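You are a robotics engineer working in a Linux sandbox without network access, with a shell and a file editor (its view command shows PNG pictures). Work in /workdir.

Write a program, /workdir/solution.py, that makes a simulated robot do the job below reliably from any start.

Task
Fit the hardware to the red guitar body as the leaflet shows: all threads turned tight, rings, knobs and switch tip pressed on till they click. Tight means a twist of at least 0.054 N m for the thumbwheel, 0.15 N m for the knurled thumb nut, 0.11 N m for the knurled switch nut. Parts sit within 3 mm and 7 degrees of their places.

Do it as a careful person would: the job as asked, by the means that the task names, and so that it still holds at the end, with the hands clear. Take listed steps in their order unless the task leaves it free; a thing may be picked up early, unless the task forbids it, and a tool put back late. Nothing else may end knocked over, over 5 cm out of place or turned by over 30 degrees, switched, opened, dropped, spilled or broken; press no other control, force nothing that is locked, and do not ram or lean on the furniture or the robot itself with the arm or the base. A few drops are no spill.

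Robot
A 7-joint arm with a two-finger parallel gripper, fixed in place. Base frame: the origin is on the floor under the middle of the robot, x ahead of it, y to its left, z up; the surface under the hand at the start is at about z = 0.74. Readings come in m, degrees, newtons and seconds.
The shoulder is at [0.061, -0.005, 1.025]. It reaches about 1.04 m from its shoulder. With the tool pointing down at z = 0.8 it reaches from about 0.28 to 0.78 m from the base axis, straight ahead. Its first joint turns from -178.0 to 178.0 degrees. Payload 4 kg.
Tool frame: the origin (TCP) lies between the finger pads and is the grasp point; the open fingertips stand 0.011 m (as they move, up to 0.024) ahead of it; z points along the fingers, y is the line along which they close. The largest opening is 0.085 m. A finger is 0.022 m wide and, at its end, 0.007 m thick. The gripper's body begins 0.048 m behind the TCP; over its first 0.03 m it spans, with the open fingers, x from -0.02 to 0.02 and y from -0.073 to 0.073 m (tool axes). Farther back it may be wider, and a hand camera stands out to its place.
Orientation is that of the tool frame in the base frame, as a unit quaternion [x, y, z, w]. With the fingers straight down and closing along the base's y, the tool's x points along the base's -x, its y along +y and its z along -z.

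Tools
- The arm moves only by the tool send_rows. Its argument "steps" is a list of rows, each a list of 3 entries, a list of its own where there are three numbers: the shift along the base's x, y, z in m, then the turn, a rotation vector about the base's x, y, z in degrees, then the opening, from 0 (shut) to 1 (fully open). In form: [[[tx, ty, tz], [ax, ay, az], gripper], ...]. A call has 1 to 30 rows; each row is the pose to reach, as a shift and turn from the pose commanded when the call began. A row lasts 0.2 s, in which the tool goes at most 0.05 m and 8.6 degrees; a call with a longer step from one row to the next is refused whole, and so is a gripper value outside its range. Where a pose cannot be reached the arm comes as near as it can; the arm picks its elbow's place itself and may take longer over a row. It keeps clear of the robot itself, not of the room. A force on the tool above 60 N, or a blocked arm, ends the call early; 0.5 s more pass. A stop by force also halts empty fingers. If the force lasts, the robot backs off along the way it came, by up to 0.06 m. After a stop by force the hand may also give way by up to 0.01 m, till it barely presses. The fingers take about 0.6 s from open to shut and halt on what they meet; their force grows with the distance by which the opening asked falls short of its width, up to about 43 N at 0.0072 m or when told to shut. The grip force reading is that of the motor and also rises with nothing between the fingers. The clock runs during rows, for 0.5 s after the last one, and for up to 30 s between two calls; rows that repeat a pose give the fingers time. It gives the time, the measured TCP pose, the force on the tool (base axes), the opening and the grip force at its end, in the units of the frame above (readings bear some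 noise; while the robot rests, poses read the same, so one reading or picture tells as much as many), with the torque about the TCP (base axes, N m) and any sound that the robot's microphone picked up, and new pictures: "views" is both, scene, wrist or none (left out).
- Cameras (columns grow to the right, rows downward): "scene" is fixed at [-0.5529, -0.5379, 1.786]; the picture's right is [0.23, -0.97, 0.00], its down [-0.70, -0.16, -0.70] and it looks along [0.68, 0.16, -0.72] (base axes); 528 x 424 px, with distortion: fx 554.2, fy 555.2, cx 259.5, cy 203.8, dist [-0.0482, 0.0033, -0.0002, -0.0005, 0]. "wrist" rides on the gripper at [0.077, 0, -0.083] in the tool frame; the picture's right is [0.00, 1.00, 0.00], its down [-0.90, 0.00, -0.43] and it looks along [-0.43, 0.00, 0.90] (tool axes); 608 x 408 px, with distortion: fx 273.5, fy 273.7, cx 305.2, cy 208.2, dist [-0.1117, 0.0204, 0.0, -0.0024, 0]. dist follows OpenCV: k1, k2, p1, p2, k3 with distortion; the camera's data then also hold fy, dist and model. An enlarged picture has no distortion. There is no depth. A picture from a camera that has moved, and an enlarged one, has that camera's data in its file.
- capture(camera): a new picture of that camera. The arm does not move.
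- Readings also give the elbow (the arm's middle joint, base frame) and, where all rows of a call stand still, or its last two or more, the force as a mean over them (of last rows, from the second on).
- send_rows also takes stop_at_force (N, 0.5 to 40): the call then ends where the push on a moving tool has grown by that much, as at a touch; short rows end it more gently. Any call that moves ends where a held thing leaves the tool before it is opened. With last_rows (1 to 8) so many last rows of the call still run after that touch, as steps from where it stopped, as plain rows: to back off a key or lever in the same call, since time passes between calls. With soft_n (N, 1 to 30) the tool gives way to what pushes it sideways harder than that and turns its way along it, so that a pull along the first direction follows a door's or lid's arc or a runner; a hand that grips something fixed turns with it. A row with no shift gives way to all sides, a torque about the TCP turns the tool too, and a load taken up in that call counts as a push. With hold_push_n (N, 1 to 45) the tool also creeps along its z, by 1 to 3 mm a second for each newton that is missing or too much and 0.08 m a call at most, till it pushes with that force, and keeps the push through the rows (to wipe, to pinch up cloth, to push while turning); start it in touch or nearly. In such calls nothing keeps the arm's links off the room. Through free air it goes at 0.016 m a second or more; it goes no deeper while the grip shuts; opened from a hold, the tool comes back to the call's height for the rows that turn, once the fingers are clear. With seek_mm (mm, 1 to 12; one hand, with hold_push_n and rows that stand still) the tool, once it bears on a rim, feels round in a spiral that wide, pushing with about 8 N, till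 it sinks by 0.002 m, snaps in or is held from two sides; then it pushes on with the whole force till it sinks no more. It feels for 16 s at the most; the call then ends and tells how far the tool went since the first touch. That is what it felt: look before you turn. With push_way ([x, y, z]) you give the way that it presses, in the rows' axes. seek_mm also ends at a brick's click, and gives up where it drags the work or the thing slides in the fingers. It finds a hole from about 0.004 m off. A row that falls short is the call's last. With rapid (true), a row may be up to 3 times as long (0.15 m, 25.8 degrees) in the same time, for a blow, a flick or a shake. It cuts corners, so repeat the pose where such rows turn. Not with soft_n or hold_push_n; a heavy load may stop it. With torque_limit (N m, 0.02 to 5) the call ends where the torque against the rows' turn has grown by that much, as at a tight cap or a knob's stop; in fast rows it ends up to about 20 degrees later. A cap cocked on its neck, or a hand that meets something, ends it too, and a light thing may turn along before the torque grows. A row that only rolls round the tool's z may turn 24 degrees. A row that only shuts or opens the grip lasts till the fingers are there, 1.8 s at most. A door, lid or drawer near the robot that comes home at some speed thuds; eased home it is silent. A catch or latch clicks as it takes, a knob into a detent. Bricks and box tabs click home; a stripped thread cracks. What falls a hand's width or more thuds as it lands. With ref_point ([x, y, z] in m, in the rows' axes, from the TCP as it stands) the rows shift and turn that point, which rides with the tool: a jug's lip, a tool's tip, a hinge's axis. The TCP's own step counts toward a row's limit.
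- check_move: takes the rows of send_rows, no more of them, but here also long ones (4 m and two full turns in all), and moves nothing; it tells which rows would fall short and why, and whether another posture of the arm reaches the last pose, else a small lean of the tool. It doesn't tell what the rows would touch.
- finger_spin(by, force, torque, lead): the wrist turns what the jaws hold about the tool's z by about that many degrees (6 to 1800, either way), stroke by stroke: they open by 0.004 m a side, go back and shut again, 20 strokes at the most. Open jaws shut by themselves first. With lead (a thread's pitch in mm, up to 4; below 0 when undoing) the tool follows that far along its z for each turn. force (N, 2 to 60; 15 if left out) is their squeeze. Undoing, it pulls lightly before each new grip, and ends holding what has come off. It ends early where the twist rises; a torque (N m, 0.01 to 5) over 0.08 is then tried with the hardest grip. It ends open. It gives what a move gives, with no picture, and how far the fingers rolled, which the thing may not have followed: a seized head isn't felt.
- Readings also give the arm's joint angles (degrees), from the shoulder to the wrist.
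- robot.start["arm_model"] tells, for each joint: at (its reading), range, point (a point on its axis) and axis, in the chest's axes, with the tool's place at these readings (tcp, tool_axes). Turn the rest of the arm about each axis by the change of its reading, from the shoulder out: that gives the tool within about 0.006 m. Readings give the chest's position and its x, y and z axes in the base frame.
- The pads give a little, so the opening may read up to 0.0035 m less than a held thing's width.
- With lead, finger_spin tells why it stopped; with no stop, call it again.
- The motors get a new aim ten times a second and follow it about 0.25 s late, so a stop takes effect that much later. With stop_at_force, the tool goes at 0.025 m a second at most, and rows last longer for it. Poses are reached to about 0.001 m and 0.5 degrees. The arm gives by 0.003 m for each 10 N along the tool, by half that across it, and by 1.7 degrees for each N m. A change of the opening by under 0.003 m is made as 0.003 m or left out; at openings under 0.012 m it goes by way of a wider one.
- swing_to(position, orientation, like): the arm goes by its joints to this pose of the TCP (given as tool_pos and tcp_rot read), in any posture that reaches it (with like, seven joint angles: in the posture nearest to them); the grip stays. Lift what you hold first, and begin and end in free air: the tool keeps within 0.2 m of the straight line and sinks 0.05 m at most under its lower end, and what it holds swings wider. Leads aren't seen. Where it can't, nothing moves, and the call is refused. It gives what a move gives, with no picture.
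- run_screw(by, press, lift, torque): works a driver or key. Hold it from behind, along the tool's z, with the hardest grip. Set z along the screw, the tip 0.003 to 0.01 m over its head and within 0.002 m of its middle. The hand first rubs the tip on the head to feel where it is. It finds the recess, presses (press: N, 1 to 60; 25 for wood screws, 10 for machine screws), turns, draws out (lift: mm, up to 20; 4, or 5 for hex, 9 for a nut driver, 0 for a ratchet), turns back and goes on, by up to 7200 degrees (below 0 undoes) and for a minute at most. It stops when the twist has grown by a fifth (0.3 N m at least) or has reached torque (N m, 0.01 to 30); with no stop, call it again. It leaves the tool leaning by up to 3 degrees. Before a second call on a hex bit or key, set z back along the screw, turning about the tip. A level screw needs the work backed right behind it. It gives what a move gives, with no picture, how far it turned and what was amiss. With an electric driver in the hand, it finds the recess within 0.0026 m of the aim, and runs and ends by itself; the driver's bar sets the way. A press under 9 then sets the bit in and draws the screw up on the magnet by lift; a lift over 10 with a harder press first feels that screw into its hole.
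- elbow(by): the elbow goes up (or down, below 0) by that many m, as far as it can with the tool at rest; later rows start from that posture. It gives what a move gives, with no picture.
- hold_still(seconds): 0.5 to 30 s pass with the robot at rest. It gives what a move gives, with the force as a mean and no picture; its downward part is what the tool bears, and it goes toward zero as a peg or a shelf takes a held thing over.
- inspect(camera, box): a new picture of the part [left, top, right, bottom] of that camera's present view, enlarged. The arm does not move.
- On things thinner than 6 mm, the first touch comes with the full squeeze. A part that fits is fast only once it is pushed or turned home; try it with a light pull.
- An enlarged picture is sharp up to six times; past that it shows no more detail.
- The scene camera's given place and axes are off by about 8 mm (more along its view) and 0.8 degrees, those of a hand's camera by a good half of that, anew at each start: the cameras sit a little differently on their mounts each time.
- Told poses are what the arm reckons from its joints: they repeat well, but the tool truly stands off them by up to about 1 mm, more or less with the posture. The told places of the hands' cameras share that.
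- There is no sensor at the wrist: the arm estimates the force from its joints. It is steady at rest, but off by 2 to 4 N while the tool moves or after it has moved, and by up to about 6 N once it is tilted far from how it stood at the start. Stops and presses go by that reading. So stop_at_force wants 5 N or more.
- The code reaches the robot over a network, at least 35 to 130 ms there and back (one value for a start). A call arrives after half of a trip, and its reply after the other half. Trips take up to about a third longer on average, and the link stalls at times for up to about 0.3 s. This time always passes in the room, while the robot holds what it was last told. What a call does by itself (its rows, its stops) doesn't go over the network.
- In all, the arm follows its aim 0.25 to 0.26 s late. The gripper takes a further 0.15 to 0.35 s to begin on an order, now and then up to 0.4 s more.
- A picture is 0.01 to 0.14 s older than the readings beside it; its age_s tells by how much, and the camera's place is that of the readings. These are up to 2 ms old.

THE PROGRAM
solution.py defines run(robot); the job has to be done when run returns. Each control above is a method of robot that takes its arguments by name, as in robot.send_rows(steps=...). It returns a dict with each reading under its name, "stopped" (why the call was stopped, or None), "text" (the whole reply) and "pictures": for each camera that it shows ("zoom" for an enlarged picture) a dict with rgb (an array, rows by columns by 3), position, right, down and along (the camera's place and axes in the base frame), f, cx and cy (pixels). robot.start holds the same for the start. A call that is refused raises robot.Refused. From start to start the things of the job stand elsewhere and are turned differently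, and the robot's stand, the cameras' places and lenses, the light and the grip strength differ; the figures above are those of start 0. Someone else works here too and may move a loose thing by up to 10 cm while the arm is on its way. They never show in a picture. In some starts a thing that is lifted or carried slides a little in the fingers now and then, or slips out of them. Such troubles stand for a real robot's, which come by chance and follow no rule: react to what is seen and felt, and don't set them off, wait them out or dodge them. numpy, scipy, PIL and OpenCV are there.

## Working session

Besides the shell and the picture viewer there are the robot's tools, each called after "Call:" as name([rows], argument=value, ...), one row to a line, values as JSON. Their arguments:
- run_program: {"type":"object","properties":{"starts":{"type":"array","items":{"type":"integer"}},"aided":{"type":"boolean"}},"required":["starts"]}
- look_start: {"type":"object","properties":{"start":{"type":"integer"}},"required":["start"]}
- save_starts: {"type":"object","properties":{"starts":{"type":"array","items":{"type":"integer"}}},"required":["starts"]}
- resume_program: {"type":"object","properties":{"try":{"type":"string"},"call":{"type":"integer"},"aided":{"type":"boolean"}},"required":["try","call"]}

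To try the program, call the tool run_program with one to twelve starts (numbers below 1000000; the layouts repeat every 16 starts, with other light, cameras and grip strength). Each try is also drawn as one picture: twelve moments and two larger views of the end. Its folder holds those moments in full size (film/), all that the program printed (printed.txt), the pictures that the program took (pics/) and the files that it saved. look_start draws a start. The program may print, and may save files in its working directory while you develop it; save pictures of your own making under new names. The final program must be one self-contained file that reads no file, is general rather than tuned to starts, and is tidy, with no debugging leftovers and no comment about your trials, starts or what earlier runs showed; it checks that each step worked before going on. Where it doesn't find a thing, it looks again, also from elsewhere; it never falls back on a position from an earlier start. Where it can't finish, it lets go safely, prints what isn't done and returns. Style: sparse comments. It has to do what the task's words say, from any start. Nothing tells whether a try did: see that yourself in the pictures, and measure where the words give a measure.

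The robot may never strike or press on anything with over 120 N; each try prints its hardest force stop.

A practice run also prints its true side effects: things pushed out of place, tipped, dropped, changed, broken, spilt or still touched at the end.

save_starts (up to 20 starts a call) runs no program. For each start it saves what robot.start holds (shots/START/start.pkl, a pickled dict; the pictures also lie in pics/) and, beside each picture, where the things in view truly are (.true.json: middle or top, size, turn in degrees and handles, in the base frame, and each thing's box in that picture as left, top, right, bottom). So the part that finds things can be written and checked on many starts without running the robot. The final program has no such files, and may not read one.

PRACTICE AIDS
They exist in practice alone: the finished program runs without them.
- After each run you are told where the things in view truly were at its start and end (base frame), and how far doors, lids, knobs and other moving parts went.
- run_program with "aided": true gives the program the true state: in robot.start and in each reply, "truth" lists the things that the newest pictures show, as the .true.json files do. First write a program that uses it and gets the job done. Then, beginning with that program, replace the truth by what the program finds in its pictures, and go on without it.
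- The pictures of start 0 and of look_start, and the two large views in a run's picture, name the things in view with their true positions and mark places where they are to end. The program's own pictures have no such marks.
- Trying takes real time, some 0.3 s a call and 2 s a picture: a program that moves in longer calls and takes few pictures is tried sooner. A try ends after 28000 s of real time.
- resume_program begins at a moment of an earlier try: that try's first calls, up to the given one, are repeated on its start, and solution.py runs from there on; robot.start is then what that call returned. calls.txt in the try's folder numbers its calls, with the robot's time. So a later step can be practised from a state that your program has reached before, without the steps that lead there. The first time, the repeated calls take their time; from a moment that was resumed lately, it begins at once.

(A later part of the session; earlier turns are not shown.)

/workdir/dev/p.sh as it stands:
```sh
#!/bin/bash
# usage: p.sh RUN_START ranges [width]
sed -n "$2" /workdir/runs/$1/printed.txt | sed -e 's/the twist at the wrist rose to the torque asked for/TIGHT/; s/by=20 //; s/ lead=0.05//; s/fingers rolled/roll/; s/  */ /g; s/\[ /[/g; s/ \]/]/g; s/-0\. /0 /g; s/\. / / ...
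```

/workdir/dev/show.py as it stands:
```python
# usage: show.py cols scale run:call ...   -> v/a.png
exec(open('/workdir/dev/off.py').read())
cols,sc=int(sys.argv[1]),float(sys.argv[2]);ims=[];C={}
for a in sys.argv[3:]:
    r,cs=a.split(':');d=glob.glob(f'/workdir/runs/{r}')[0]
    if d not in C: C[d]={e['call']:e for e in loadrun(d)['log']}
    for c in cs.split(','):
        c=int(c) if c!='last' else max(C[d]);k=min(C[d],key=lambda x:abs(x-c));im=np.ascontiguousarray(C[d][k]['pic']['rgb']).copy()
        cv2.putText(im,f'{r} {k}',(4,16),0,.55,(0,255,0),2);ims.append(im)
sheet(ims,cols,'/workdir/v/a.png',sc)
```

```bash
cd /workdir && dev/p.sh 026_start18 '74,96p' 150 | cut -c1-150; echo ...; dev/p.sh 026_start18 '170,186p' 150; grep -o "j7=[-0-9]*" runs/026_start23/printed.txt | head -34 | tr '\n' ' '; dev/p.sh 026_start23 '62,76p' 120; python3 dev/show.py 3 0.8 026_start18:$(grep -m1 -o "^ \[[0-9]*\] scan" runs/026_start18/printed.txt | tr -dc 0-9),last 026_start19:217
```

```text
Shell command timed out.
Tool interaction exceeded 880.0 seconds.
```

```bash

```

```text
(no output)
```

```bash
cd /workdir; wc -l src/*.py; ls dev runs | head -100
```

```text
  140 src/10_geometry.py
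   97 src/20_view.py
   98 src/30_shapes.py
  105 src/35_kinds.py
  173 src/40_fit.py
  129 src/45_find.py
  126 src/47_hunt.py
   92 src/50_room.py
  190 src/60_hand.py
  115 src/70_grips.py
  210 src/80_bench.py
  156 src/85_handling.py
  283 src/87_fitting.py
   17 src/90_run.py
 1931 total
dev:
_lim.py
_state.py
devtools.py
e1.py
e10.py
e11.py
e12.py
e2.py
e3.py
e4.py
e5.py
e6.py
e7.py
e8.py
e9.py
fit0.py
fixstart.py
geo.py
lib0.py
m1.py
m2.py
m3.py
m4.py
m5.py
m6.py
m7.py
mkres.py
off.py
p.sh
show.py
src_022
src_025
sub.py
sum.sh
t_body.py
t_col.py
t_dims.py
t_find.py
t_grips.py
t_hind.py
t_hunt.py
t_hunt2.py
t_leaf.py
t_near.py
t_post.py
t_reach.py
t_rest.py
t_room.py
t_shapes.py
t_tip.py
t_v.py
t_w6.py
tile.py
v1.py
v2.py
v3.py

runs:
002_start1
003_start1
004_start1
005_start1
006_start1
008_start1
008_start11
009_start0
009_start2
009_start3
009_start4
009_start5
009_start6
009_start7
009_start8
010_start10
010_start11
010_start12
010_start13
010_start14
010_start15
010_start9
011_start1
012_start9
013_start9
014_start9
015_start9
016_start9
017_start9
018_start9
019_start9
020_start1
020_start3
020_start7
020_start9
021_start0
021_start11
021_start5
021_start7
022_start10
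022_start2
```

```bash
cd /workdir; cat src/10_geometry.py src/20_view.py src/30_shapes.py src/35_kinds.py
```

```text
"""Fits the hardware to the red guitar body in the leaflet's order."""
from collections import namedtuple
from functools import lru_cache
from itertools import islice, product

import cv2
import numpy as np
from scipy import fft, ndimage
from scipy.spatial import ConvexHull
from scipy.spatial.transform import Rotation

MM = 1e-3
TABLE_Z = 0.74
BODY_HEIGHT = 0.046
UP = np.array([0.0, 0.0, 1.0])


class Setback(Exception):
    """A step did not work out; it may be tried again."""


class Defeat(Exception):
    """The job cannot be finished."""


# ---------------------------------------------------------------- geometry

def frame(p=(0, 0, 0), rot=None):
    T = np.eye(4)
    T[:3, 3] = p
    if rot is not None:
        T[:3, :3] = rot
    return T


def rotation(vector):
    return cv2.Rodrigues(np.asarray(vector, float))[0]


def rotvec(R):
    return Rotation.from_matrix(R[:3, :3]).as_rotvec()


def about(axis, degrees):
    return frame(rot=rotation(np.eye(3)[axis] * np.radians(degrees)))


def level(p, yaw=0.0):
    return frame(p) @ about(2, yaw)


def nudge(v):
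    return frame(v[:3], rotation(v[3:6]))


def inverse(T):
    return frame(-T[:3, :3].T @ T[:3, 3], T[:3, :3].T)


def carried(T, points):
    return np.asarray(points) @ T[:3, :3].T + T[:3, 3]


def lifted(T, height):
    return frame(UP * height) @ T


def unit(v):
    return v / (np.linalg.norm(v, axis=-1, keepdims=True) + 1e-18)


def wrapped(degrees, period=360.0):
    return (degrees + period / 2) % period - period / 2


def heading(v):
    return np.degrees(np.arctan2(v[1], v[0]))


def tilt_of(T):
    return np.degrees(np.arccos(np.clip(abs(T[2, 2]), 0, 1)))


def posture(T):
    """How a part lies: 0 on its foot, 1 on its side, 2 upside down."""
    return int(T[2, 2] < 0.5) + int(T[2, 2] < -0.5)


def apart(A, B):
    return np.linalg.norm(A[:3, 3] - B[:3, 3])


def alike(A, B, distance, degrees):
    return apart(A, B) < distance and np.degrees(np.linalg.norm(rotvec(A @ inverse(B)))) < degrees


def arc(a, b):
    """Rotation vector that takes direction a to b the short way."""
    axis = np.cross(a, b) + (0, -1e-9, 0)
    return unit(axis) * np.arctan2(np.linalg.norm(axis), np.dot(a, b))


def pointing(p, yaw, lean=0.0):
    """Tool pose, fingers down, camera side toward yaw; lean tips the fingers toward that side."""
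    return level(p, yaw) @ about(0, 180) @ about(1, lean)


def circle(diameter, x=0.0, y=0.0, n=36):
    t = np.arange(n) * 2 * np.pi / n
    return np.c_[x + diameter / 2 * np.cos(t), y + diameter / 2 * np.sin(t)]


def rounded(a, b, r, x=0.0, y=0.0):
    corners = []
    for k, (sx, sy) in enumerate([(1, 1), (-1, 1), (-1, -1), (1, -1)]):
        t = np.linspace(0, np.pi / 2, 7) + k * np.pi / 2
        corners.append(np.c_[x + sx * (a / 2 - r) + r * np.cos(t), y + sy * (b / 2 - r) + r * np.sin(t)])
    return np.vstack(corners)


def along(outline, z, step):
    """Evenly spaced points and tangents (m) on a closed outline given in mm."""
    ring = np.vstack([outline, outline[:1]]).astype(float)
    s = np.r_[0, np.cumsum(np.linalg.norm(np.diff(ring, axis=0), axis=1))]
    n = max(12, int(s[-1] / step))
    at = (np.arange(n) + 0.5) * s[-1] / n

    def point(t):
        return np.c_[np.interp(t % s[-1], s, ring[:, 0]), np.interp(t % s[-1], s, ring[:, 1]), np.full(n, z)]
    return point(at) * MM, unit(point(at + 0.3) - point(at - 0.3))


def padded(points, margin):
    return np.vstack([points + (x, y, 0) for x in (-margin, margin) for y in (-margin, margin)])


def grid(xs, ys, z=0.0):
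    x, y = np.meshgrid(xs, ys)
    return np.stack([x, y, np.full_like(x, z, dtype=float)], axis=-1)


# ---------------------------------------------------------------- pictures

NOMINAL_MOUNT = frame([0.077, 0, -0.0824]) @ about(1, -25.47) @ about(2, 90)


def told_pose(picture):
    axes = np.array([picture[k] for k in ("right", "down", "along")]).T
    return frame(picture["position"], Rotation.from_matrix(axes).as_matrix())


class View:
    """A picture and the pose of its camera."""

    def __init__(self, picture, camera, tool=None, opening=None):
        self.rgb = picture["rgb"]
        self.smooth = cv2.GaussianBlur(self.rgb.astype(np.float32), (0, 0), 0.9)
        self.size = np.array(self.rgb.shape[1::-1])
        self.f = picture["f"]
        self.centre = np.array([picture["cx"], picture["cy"]])
        self.k = picture.get("dist", (0, 0))[:2]
        self.camera, self.tool, self.opening = camera, tool, opening
        self.screens = []
        self.clear = np.ones(self.rgb.shape[:2], np.uint8)
        if tool is not None:
            for box in finger_boxes(opening, 0.001):
                self.blank(carried(tool, box))

    def blank(self, corners):
        hull = cv2.convexHull(np.clip(self.project(corners), -9000, 9000).astype(np.int32))
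        cv2.fillConvexPoly(self.clear, hull, 0)

    def project(self, points, camera=None):
        q = carried(inverse(self.camera if camera is None else camera), points)
        n = q[..., :2] / np.maximum(q[..., 2:], 0.005)
        if self.k[0]:
            r2 = np.minimum((n * n).sum(-1, keepdims=True), 2.0)
            n = n * (1 + self.k[0] * r2 + self.k[1] * r2 * r2)
        return n * self.f + self.centre

    def shows(self, uv, margin=3):
        inside = ((uv >= margin) & (uv < self.size - 1 - margin)).all(-1)
        i = np.clip(uv, 0, self.size - 1).astype(int)
        return inside & (self.clear[i[..., 1], i[..., 0]] > 0)

    def screened(self, points):
        """Which points lie behind the posed shapes listed in screens."""
        hidden = np.zeros(len(points), bool)
        for shape, pose in self.screens:
            back = inverse(pose)
            for solid in shape.solids:
                hidden |= solid.hides(carried(back, points), carried(back, self.camera[:3, 3]))
        return hidden

    def sample(self, uv):
        flat = uv.astype(np.float32).reshape(len(uv), -1, 2)
        colours = cv2.remap(self.smooth, flat, None, cv2.INTER_LINEAR, borderMode=cv2.BORDER_REPLICATE)
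        return colours.reshape(uv.shape[:-1] + (3,))

    def rectified(self, points):
        uv = self.project(points)
        return self.sample(uv), self.shows(uv)


def fingertip(opening):
    """How far the fingertips stand ahead of the TCP."""
    return 0.0104 + np.sqrt(0.0575 ** 2 - (opening / 2 - 0.0055) ** 2) - 0.044


def box(x, y, z):
    return np.array([(a, b, c) for a in x for b in y for c in z], float)


def finger_boxes(opening, grow=0.0):
    """Corners of convex pieces that enclose the two fingers, in the tool frame, from the tips back."""
    tip, y = fingertip(opening), opening / 2

    def section(x, inner, outer, z):
        return box([-x - grow, x + grow], [inner - grow / 2, outer + grow], [z + grow])
    heel, knee = section(0.0135, y, y + 0.021, tip - 0.034), section(0.02, y, y + 0.033, tip - 0.046)
    pieces = [(section(0.011, y, y + 0.0075, tip), section(0.011, y, y + 0.0075, tip - 0.038)),
              (section(0.008, y + 0.006, y + 0.014, tip - 0.009), heel), (heel, knee),
              (knee, section(0.02, 0, y / 3 + 0.063, -0.075)),
              (section(0.02, 0, y / 3 + 0.063, -0.075), section(0.02, 0, y / 3 + 0.055, -0.097))]
    return [np.vstack(piece) * (1, side, 1) for piece in pieces for side in (1, -1)]


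def correlate(field, templates):
    """Slides each centred template over the field."""
    h, w = field.shape
    size = [fft.next_fast_len(n + len(templates[0])) for n in (h, w)]
    spectrum = fft.fft2(field.astype(np.complex64), size)
    for template in templates:
        c = len(template) // 2
        kernel = fft.fft2(np.conj(template[::-1, ::-1]).astype(np.complex64), size)
        yield fft.ifft2(spectrum * kernel).real[c:c + h, c:c + w]


# ---------------------------------------------------------------- shapes (mm, z up from the foot)

class Solid:
    """A convex prism, or a cone where the upper outline is scaled; foot and top tell which rims show."""

    def __init__(self, outline, z0, z1, taper=1.0, step=1.5, foot=True, top=True):
        self.outline, self.z0, self.z1, self.foot, self.top = np.asarray(outline, float), z0, z1, foot, top
        self.lower, self.tangent = along(self.outline, z0, step)
        middle = self.outline.mean(0) * MM
        self.upper = np.c_[middle + (self.lower[:, :2] - middle) * taper, np.full(len(self.lower), z1 * MM)]
        self.normal = unit(np.cross(self.tangent, self.upper - self.lower))
        self.round = np.ptp(np.linalg.norm(self.outline - self.outline.mean(0), axis=1)) < 0.1
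        self.rungs = np.linspace(0, 1, int((z1 - z0) / step) + 2)[1:-1, None]
        thin = max(1, len(self.lower) // 40)
        self.corners = np.vstack([self.lower[::thin], self.upper[::thin]])
        self.planes = np.unique(ConvexHull(self.corners).equations.round(6), axis=0)

    def edges(self, eye):
        facing = ((eye - self.lower) * self.normal).sum(1)
        front = facing > 0
        top = (front | (eye[2] > self.z1 * MM)) & self.top
        foot = (front | (eye[2] < self.z0 * MM)) & self.foot
        yield self.upper[top], self.tangent[top]
        yield self.lower[foot], self.tangent[foot]
        if self.round:
            for i in np.flatnonzero(front != np.roll(front, 1)):
                w = facing[i] / (facing[i] - facing[i - 1])
                a, b = ((1 - w) * ring[i] + w * ring[i - 1] for ring in (self.lower, self.upper))
                yield a + self.rungs * (b - a), np.tile(unit(b - a), (len(self.rungs), 1))

    def hides(self, points, eye):
        depth = points @ self.planes[:, :3].T + self.planes[:, 3] + 0.3 * MM
        rate = (eye - points) @ self.planes[:, :3].T
        t = -depth / np.where(np.abs(rate) < 1e-12, 1e-12, rate)
        return np.where(rate < 0, t, 0).max(1).clip(0) < np.where(rate >= 0, t, 1).min(1)


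class Shape:
    """Solids, and lines drawn on their tops and under their foot (holes, studs)."""

    def __init__(self, solids, marks=(), step=1.2, under=()):
        self.solids = solids
        self.marks = [along(outline, z, step) for outline, z in marks]
        self.under = [along(outline, z, step) for outline, z in under]

    def edges(self, eye):
        groups = [(None, p, t) for p, t in self.marks if eye[2] > p[0, 2]]
        groups += [(None, p, t) for p, t in self.under if eye[2] < p[0, 2]]
        groups += [(solid, p, t) for solid in self.solids for p, t in solid.edges(eye)]
        points, tangents = [], []
        for owner, p, t in groups:
            for solid in self.solids:
                if solid is not owner and len(p):
                    free = ~solid.hides(p, eye)
                    p, t = p[free], t[free]
            points.append(p)
            tangents.append(t)
        return np.vstack(points), np.vstack(tangents)


BODY_OUTLINE = np.array([
    (-224, 0), (-219, -58), (-203, -102), (-178, -134), (-150, -152), (-120, -156), (-88, -153), (-55, -141),
    (-20, -118), (15, -103), (45, -104), (80, -113), (115, -118), (141, -112), (150, -96), (138, -80),
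    (110, -66), (101, -52), (110, -37), (152, -33), (152, 30), (140, 55), (172, 78), (182, 102), (165, 123),
    (135, 130), (100, 125), (65, 113), (30, 107), (-5, 115), (-45, 138), (-80, 152), (-115, 157), (-148, 152),
    (-178, 136), (-203, 104), (-219, 60)], float)
STUDS = [(-133, 41), (-133, -41)]
POSTS = [(-89, 37), (-89, -37)]
SWITCH = (129, 92)
POTS = [(-177, -84), (-134, -113), (-83, -113), (-35, -92)]
PEGS = [(5, -61), (53, -84), (93, -69)]
CAVITIES = [(-45, 0), (45, 0)]
CAVITY_DEPTH = 20
FREE_PATCHES = [(-183, 5), (15, 76), (-105, 103)]
TABLE_PATCHES = [*product(range(-415, -270, 28), range(-145, 210, 32)), *product(range(240, 381, 28), range(-145, 60, 32))]
RIMS = {at: (rounded(39.3, 71.3, 3, *at), 0) for at in CAVITIES}
CAVITY_RIMS = Shape([], RIMS.values(), step=2.5)
CAVITY_WALLS = Shape([Solid(rounded(*block, 0.1, x + dx, dy), -CAVITY_DEPTH, 0, step=10) for x, _ in CAVITIES
                      for block, dx, dy in [((24, 120), -31.7, 0), ((24, 120), 31.7, 0),
                                            ((80, 40), 0, -55.7), ((80, 40), 0, 55.7)]])


def collar(at, diameter, z0, z1):
    return [Solid(circle(diameter, *at), z0, z1, step=0.8, foot=False)]


def pin(at, diameter, z0, z1, chamfer, top):
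    return collar(at, diameter, z0, z1 - chamfer) + [
        Solid(circle(diameter, *at), z1 - chamfer, z1, top / diameter, 0.6, foot=False)]


FITTINGS = {at: collar(at, 13.4, 0, 2.1) + pin(at, 7.9, 2.1, 21.1, 1.6, 6) for at in STUDS}
FITTINGS.update({at: collar(at, 9.4, 0, 3.1) + pin(at, 4, 3.1, 19.1, 1.3, 2) for at in POSTS})
FITTINGS.update({at: collar(at, 10.5, 0, 7.2) + pin(at, 4.4, 7.2, 13.2, 1.3, 2.6) for at in PEGS})
FITTINGS.update({at: pin(at, 6, 2.3, 12.2, 1.3, 4.2) for at in POTS})
FITTINGS[SWITCH] = pin(SWITCH, 11.7, 0, 9, 1.3, 10) + collar(SWITCH, 5.9, 9, 12.1) + pin(SWITCH, 3.6, 12.1, 21, 1.1, 2.2)
BODY_FEATURES = Shape(sum(FITTINGS.values(), []), RIMS.values())


def disc(diameter, height, hole):
    return Shape([Solid(circle(diameter), 0, height, step=0.8)], [(circle(hole), height)], 0.8, [(circle(hole), 0)])


def holes(diameter, places, z):
    return [(circle(diameter, *at), z) for at in places]


GUARD_OUTLINE = np.array([
    (-59, 10), (-56.4, 2.9), (-50.7, -4.7), (-43.6, -10), (-34.3, -13.6), (-22.1, -16.4), (0, -20.4), (20.7, -23.6),
    (37.9, -25.3), (49.3, -25.3), (55.7, -22.9), (59.6, -17.9), (59.4, -10.7), (56.4, -1.4), (50.7, 7.9),
    (43.9, 16.1), (33.6, 20.1), (17.9, 23.1), (0, 24.4), (-22, 24.4), (-42.1, 23.1), (-53.6, 20.7), (-59.6, 16.7)])
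GUARD_HOLES = [(-43.8, 12.4), (4.2, -10.6), (44.2, 4.4)]
POLES = [(x, y) for x in (-9, 9) for y in (-25, -15, -5, 5, 15, 25)]
SADDLES = [rounded(5.1, 8.3, 0.5, 0, y) for y in np.arange(-2.5, 3) * 10.5]


def rest(a, b, pegs):
    """A dark plate with stepped pegs."""
    solids = [Solid(rounded(a, b, 0.1), 0, 1.3, foot=False)]
    for x, y, shoulder, pin in pegs:
        solids += [Solid(circle(shoulder, x, y), 1.3, 8, foot=False), Solid(circle(pin, x, y), 8, 13, foot=False)]
    return Shape(solids)


def blue(rgb):
    return rgb[2] > 1.45 * rgb[0]


def red(rgb):
    return (rgb[0] > 1.3 * rgb[1]) & (rgb[1] - rgb[2] < 0.2 * (rgb[0] - rgb[2]))


def orange(rgb):
    return rgb[0] > 1.2 * rgb[1] and rgb[0] > 1.9 * rgb[2]


def golden(rgb):
    return rgb[0] > 1.5 * rgb[2]


def neutral(rgb):
    return not blue(rgb) and not golden(rgb)


def dark(rgb):
    return neutral(rgb) and rgb.mean() < 135


def pale(rgb):
    return neutral(rgb) and rgb.mean() > 120


class Kind:
    """A sort of thing. Period is the turn after which it looks the same, 0 where it is round."""

    def __init__(self, name, count, shape, period, tint=None, perch=0, reversible=False, lies=0):
        self.name, self.count, self.shape, self.period, self.tint = name, count, shape, period, tint
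        self.perch, self.reversible = perch * MM, reversible
        self.corners = np.vstack([solid.corners for solid in shape.solids])
        self.height = self.corners[:, 2].max()
        self.width, self.length = sorted(np.ptp(self.corners[:, :2], axis=0))
        self.middle = frame(UP * self.height / 2)
        self.postures = [np.eye(4), self.resting((-1, 0, 0)), self.resting(-UP)]
        self.preferred = self.postures[lies:] + self.postures[:lies]
        self.lying = self.preferred[0]
        self.radius = np.linalg.norm(carried(self.lying, self.corners)[:, :2], axis=1).max()

    def resting(self, up):
        """Its pose on the ground over the origin with the given direction of its own upward."""
        pose = frame(rot=rotation(arc(up, UP))) @ inverse(self.middle)
        return lifted(pose, -carried(pose, self.corners)[:, 2].min())

    def plain(self, pose):
        """The one of a pose's look-alikes that has its top up if it can, and its -x side above its +x side."""
        if self.reversible and pose[2, 2] < 0:
            pose = pose @ self.middle @ about(1, 180) @ inverse(self.middle)
        turn = heading(-pose[2])
        return pose @ about(2, turn - wrapped(turn, self.period) if self.period else turn)


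WHEEL = Kind("thumbwheel", 2, disc(17.8, 5, 4.6), 0, perch=4, reversible=True)
THUMB_NUT = Kind("thumb nut", 2, disc(20.8, 10, 8.6), 0, reversible=True)
SWITCH_NUT = Kind("switch nut", 1, disc(18.8, 6.5, 12.6), 0, reversible=True)
WASHER = Kind("switch washer", 1, disc(36, 2, 12.8), 0, pale, perch=6, reversible=True)
KNOB = Kind("knob", 4, Shape([Solid(circle(24.85), 0, 12.9, 0.99, 0.8)], step=0.5, under=[(circle(6.6), 0)]), 0)
TIP = Kind("switch tip", 1, Shape([Solid(circle(9.3), 0, 14.4, step=0.6), Solid(circle(9.3), 14.4, 17.5, 0.57, 0.6, False)],
                                  step=0.6, under=[(circle(4.2), 0)]), 0, orange, lies=1)
PAD = Kind("pad", 2, Shape([Solid(rounded(37.2, 69.1, 3.5), 0.8, 7.8)]), 180, blue, reversible=True)
PICKUP = Kind("pickup", 2, Shape([Solid(rounded(37.7, 69.6, 4), 0.7, 21.5)], holes(4.9, POLES, 22.2), 2.0), 180, neutral)
RING = Kind("ring", 2, Shape([Solid(rounded(47.6, 87.7, 3.2), 0.3, 7)], [(rounded(39.2, 71.2, 3), 7)], 1.5,
                             [(rounded(39.2, 71.2, 3), 0.3)]), 180, pale, reversible=True)
TAILPIECE = Kind("tailpiece", 1, Shape(
    [Solid(rounded(18.4, 103, 9.1), 0, 7.6), Solid(rounded(18, 58.2, 2), 7.6, 14.5, foot=False, top=False)],
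    holes(9.1, [(0, -41), (0, 41)], 7.6), 0.7, holes(9.1, [(0, -41), (0, 41)], 0)), 180)
BRIDGE = Kind("bridge", 1, Shape(
    [Solid(rounded(11.9, 87.2, 5.9), 0, 10)] + [Solid(saddle, 10, 12.8, foot=False) for saddle in SADDLES],
    holes(5, [(0, -37), (0, 37)], 10), 0.6, holes(5, [(0, -37), (0, 37)], 0)), 180)
GUARD = Kind("pickguard", 1, Shape([Solid(GUARD_OUTLINE, 0.6, 2.5)], holes(5, GUARD_HOLES, 2.5), 0.5), 360, pale, 8)
KINDS = [GUARD, RING, PICKUP, PAD, TAILPIECE, BRIDGE, WASHER, THUMB_NUT, SWITCH_NUT, WHEEL, KNOB, TIP]
RESTS = [Kind("strip", 2, rest(23.8, 73.5, [(0, 24.7, 14, 7), (0, -25.3, 10.6, 3)]), 360, dark),
         Kind("plate", 1, rest(78.5, 73.5, [(-27.3, -15, 19, 11), (27, -24.8, 16, 11), (20.4, 24.7, 8.6, 3)]),
              360, dark)]
```

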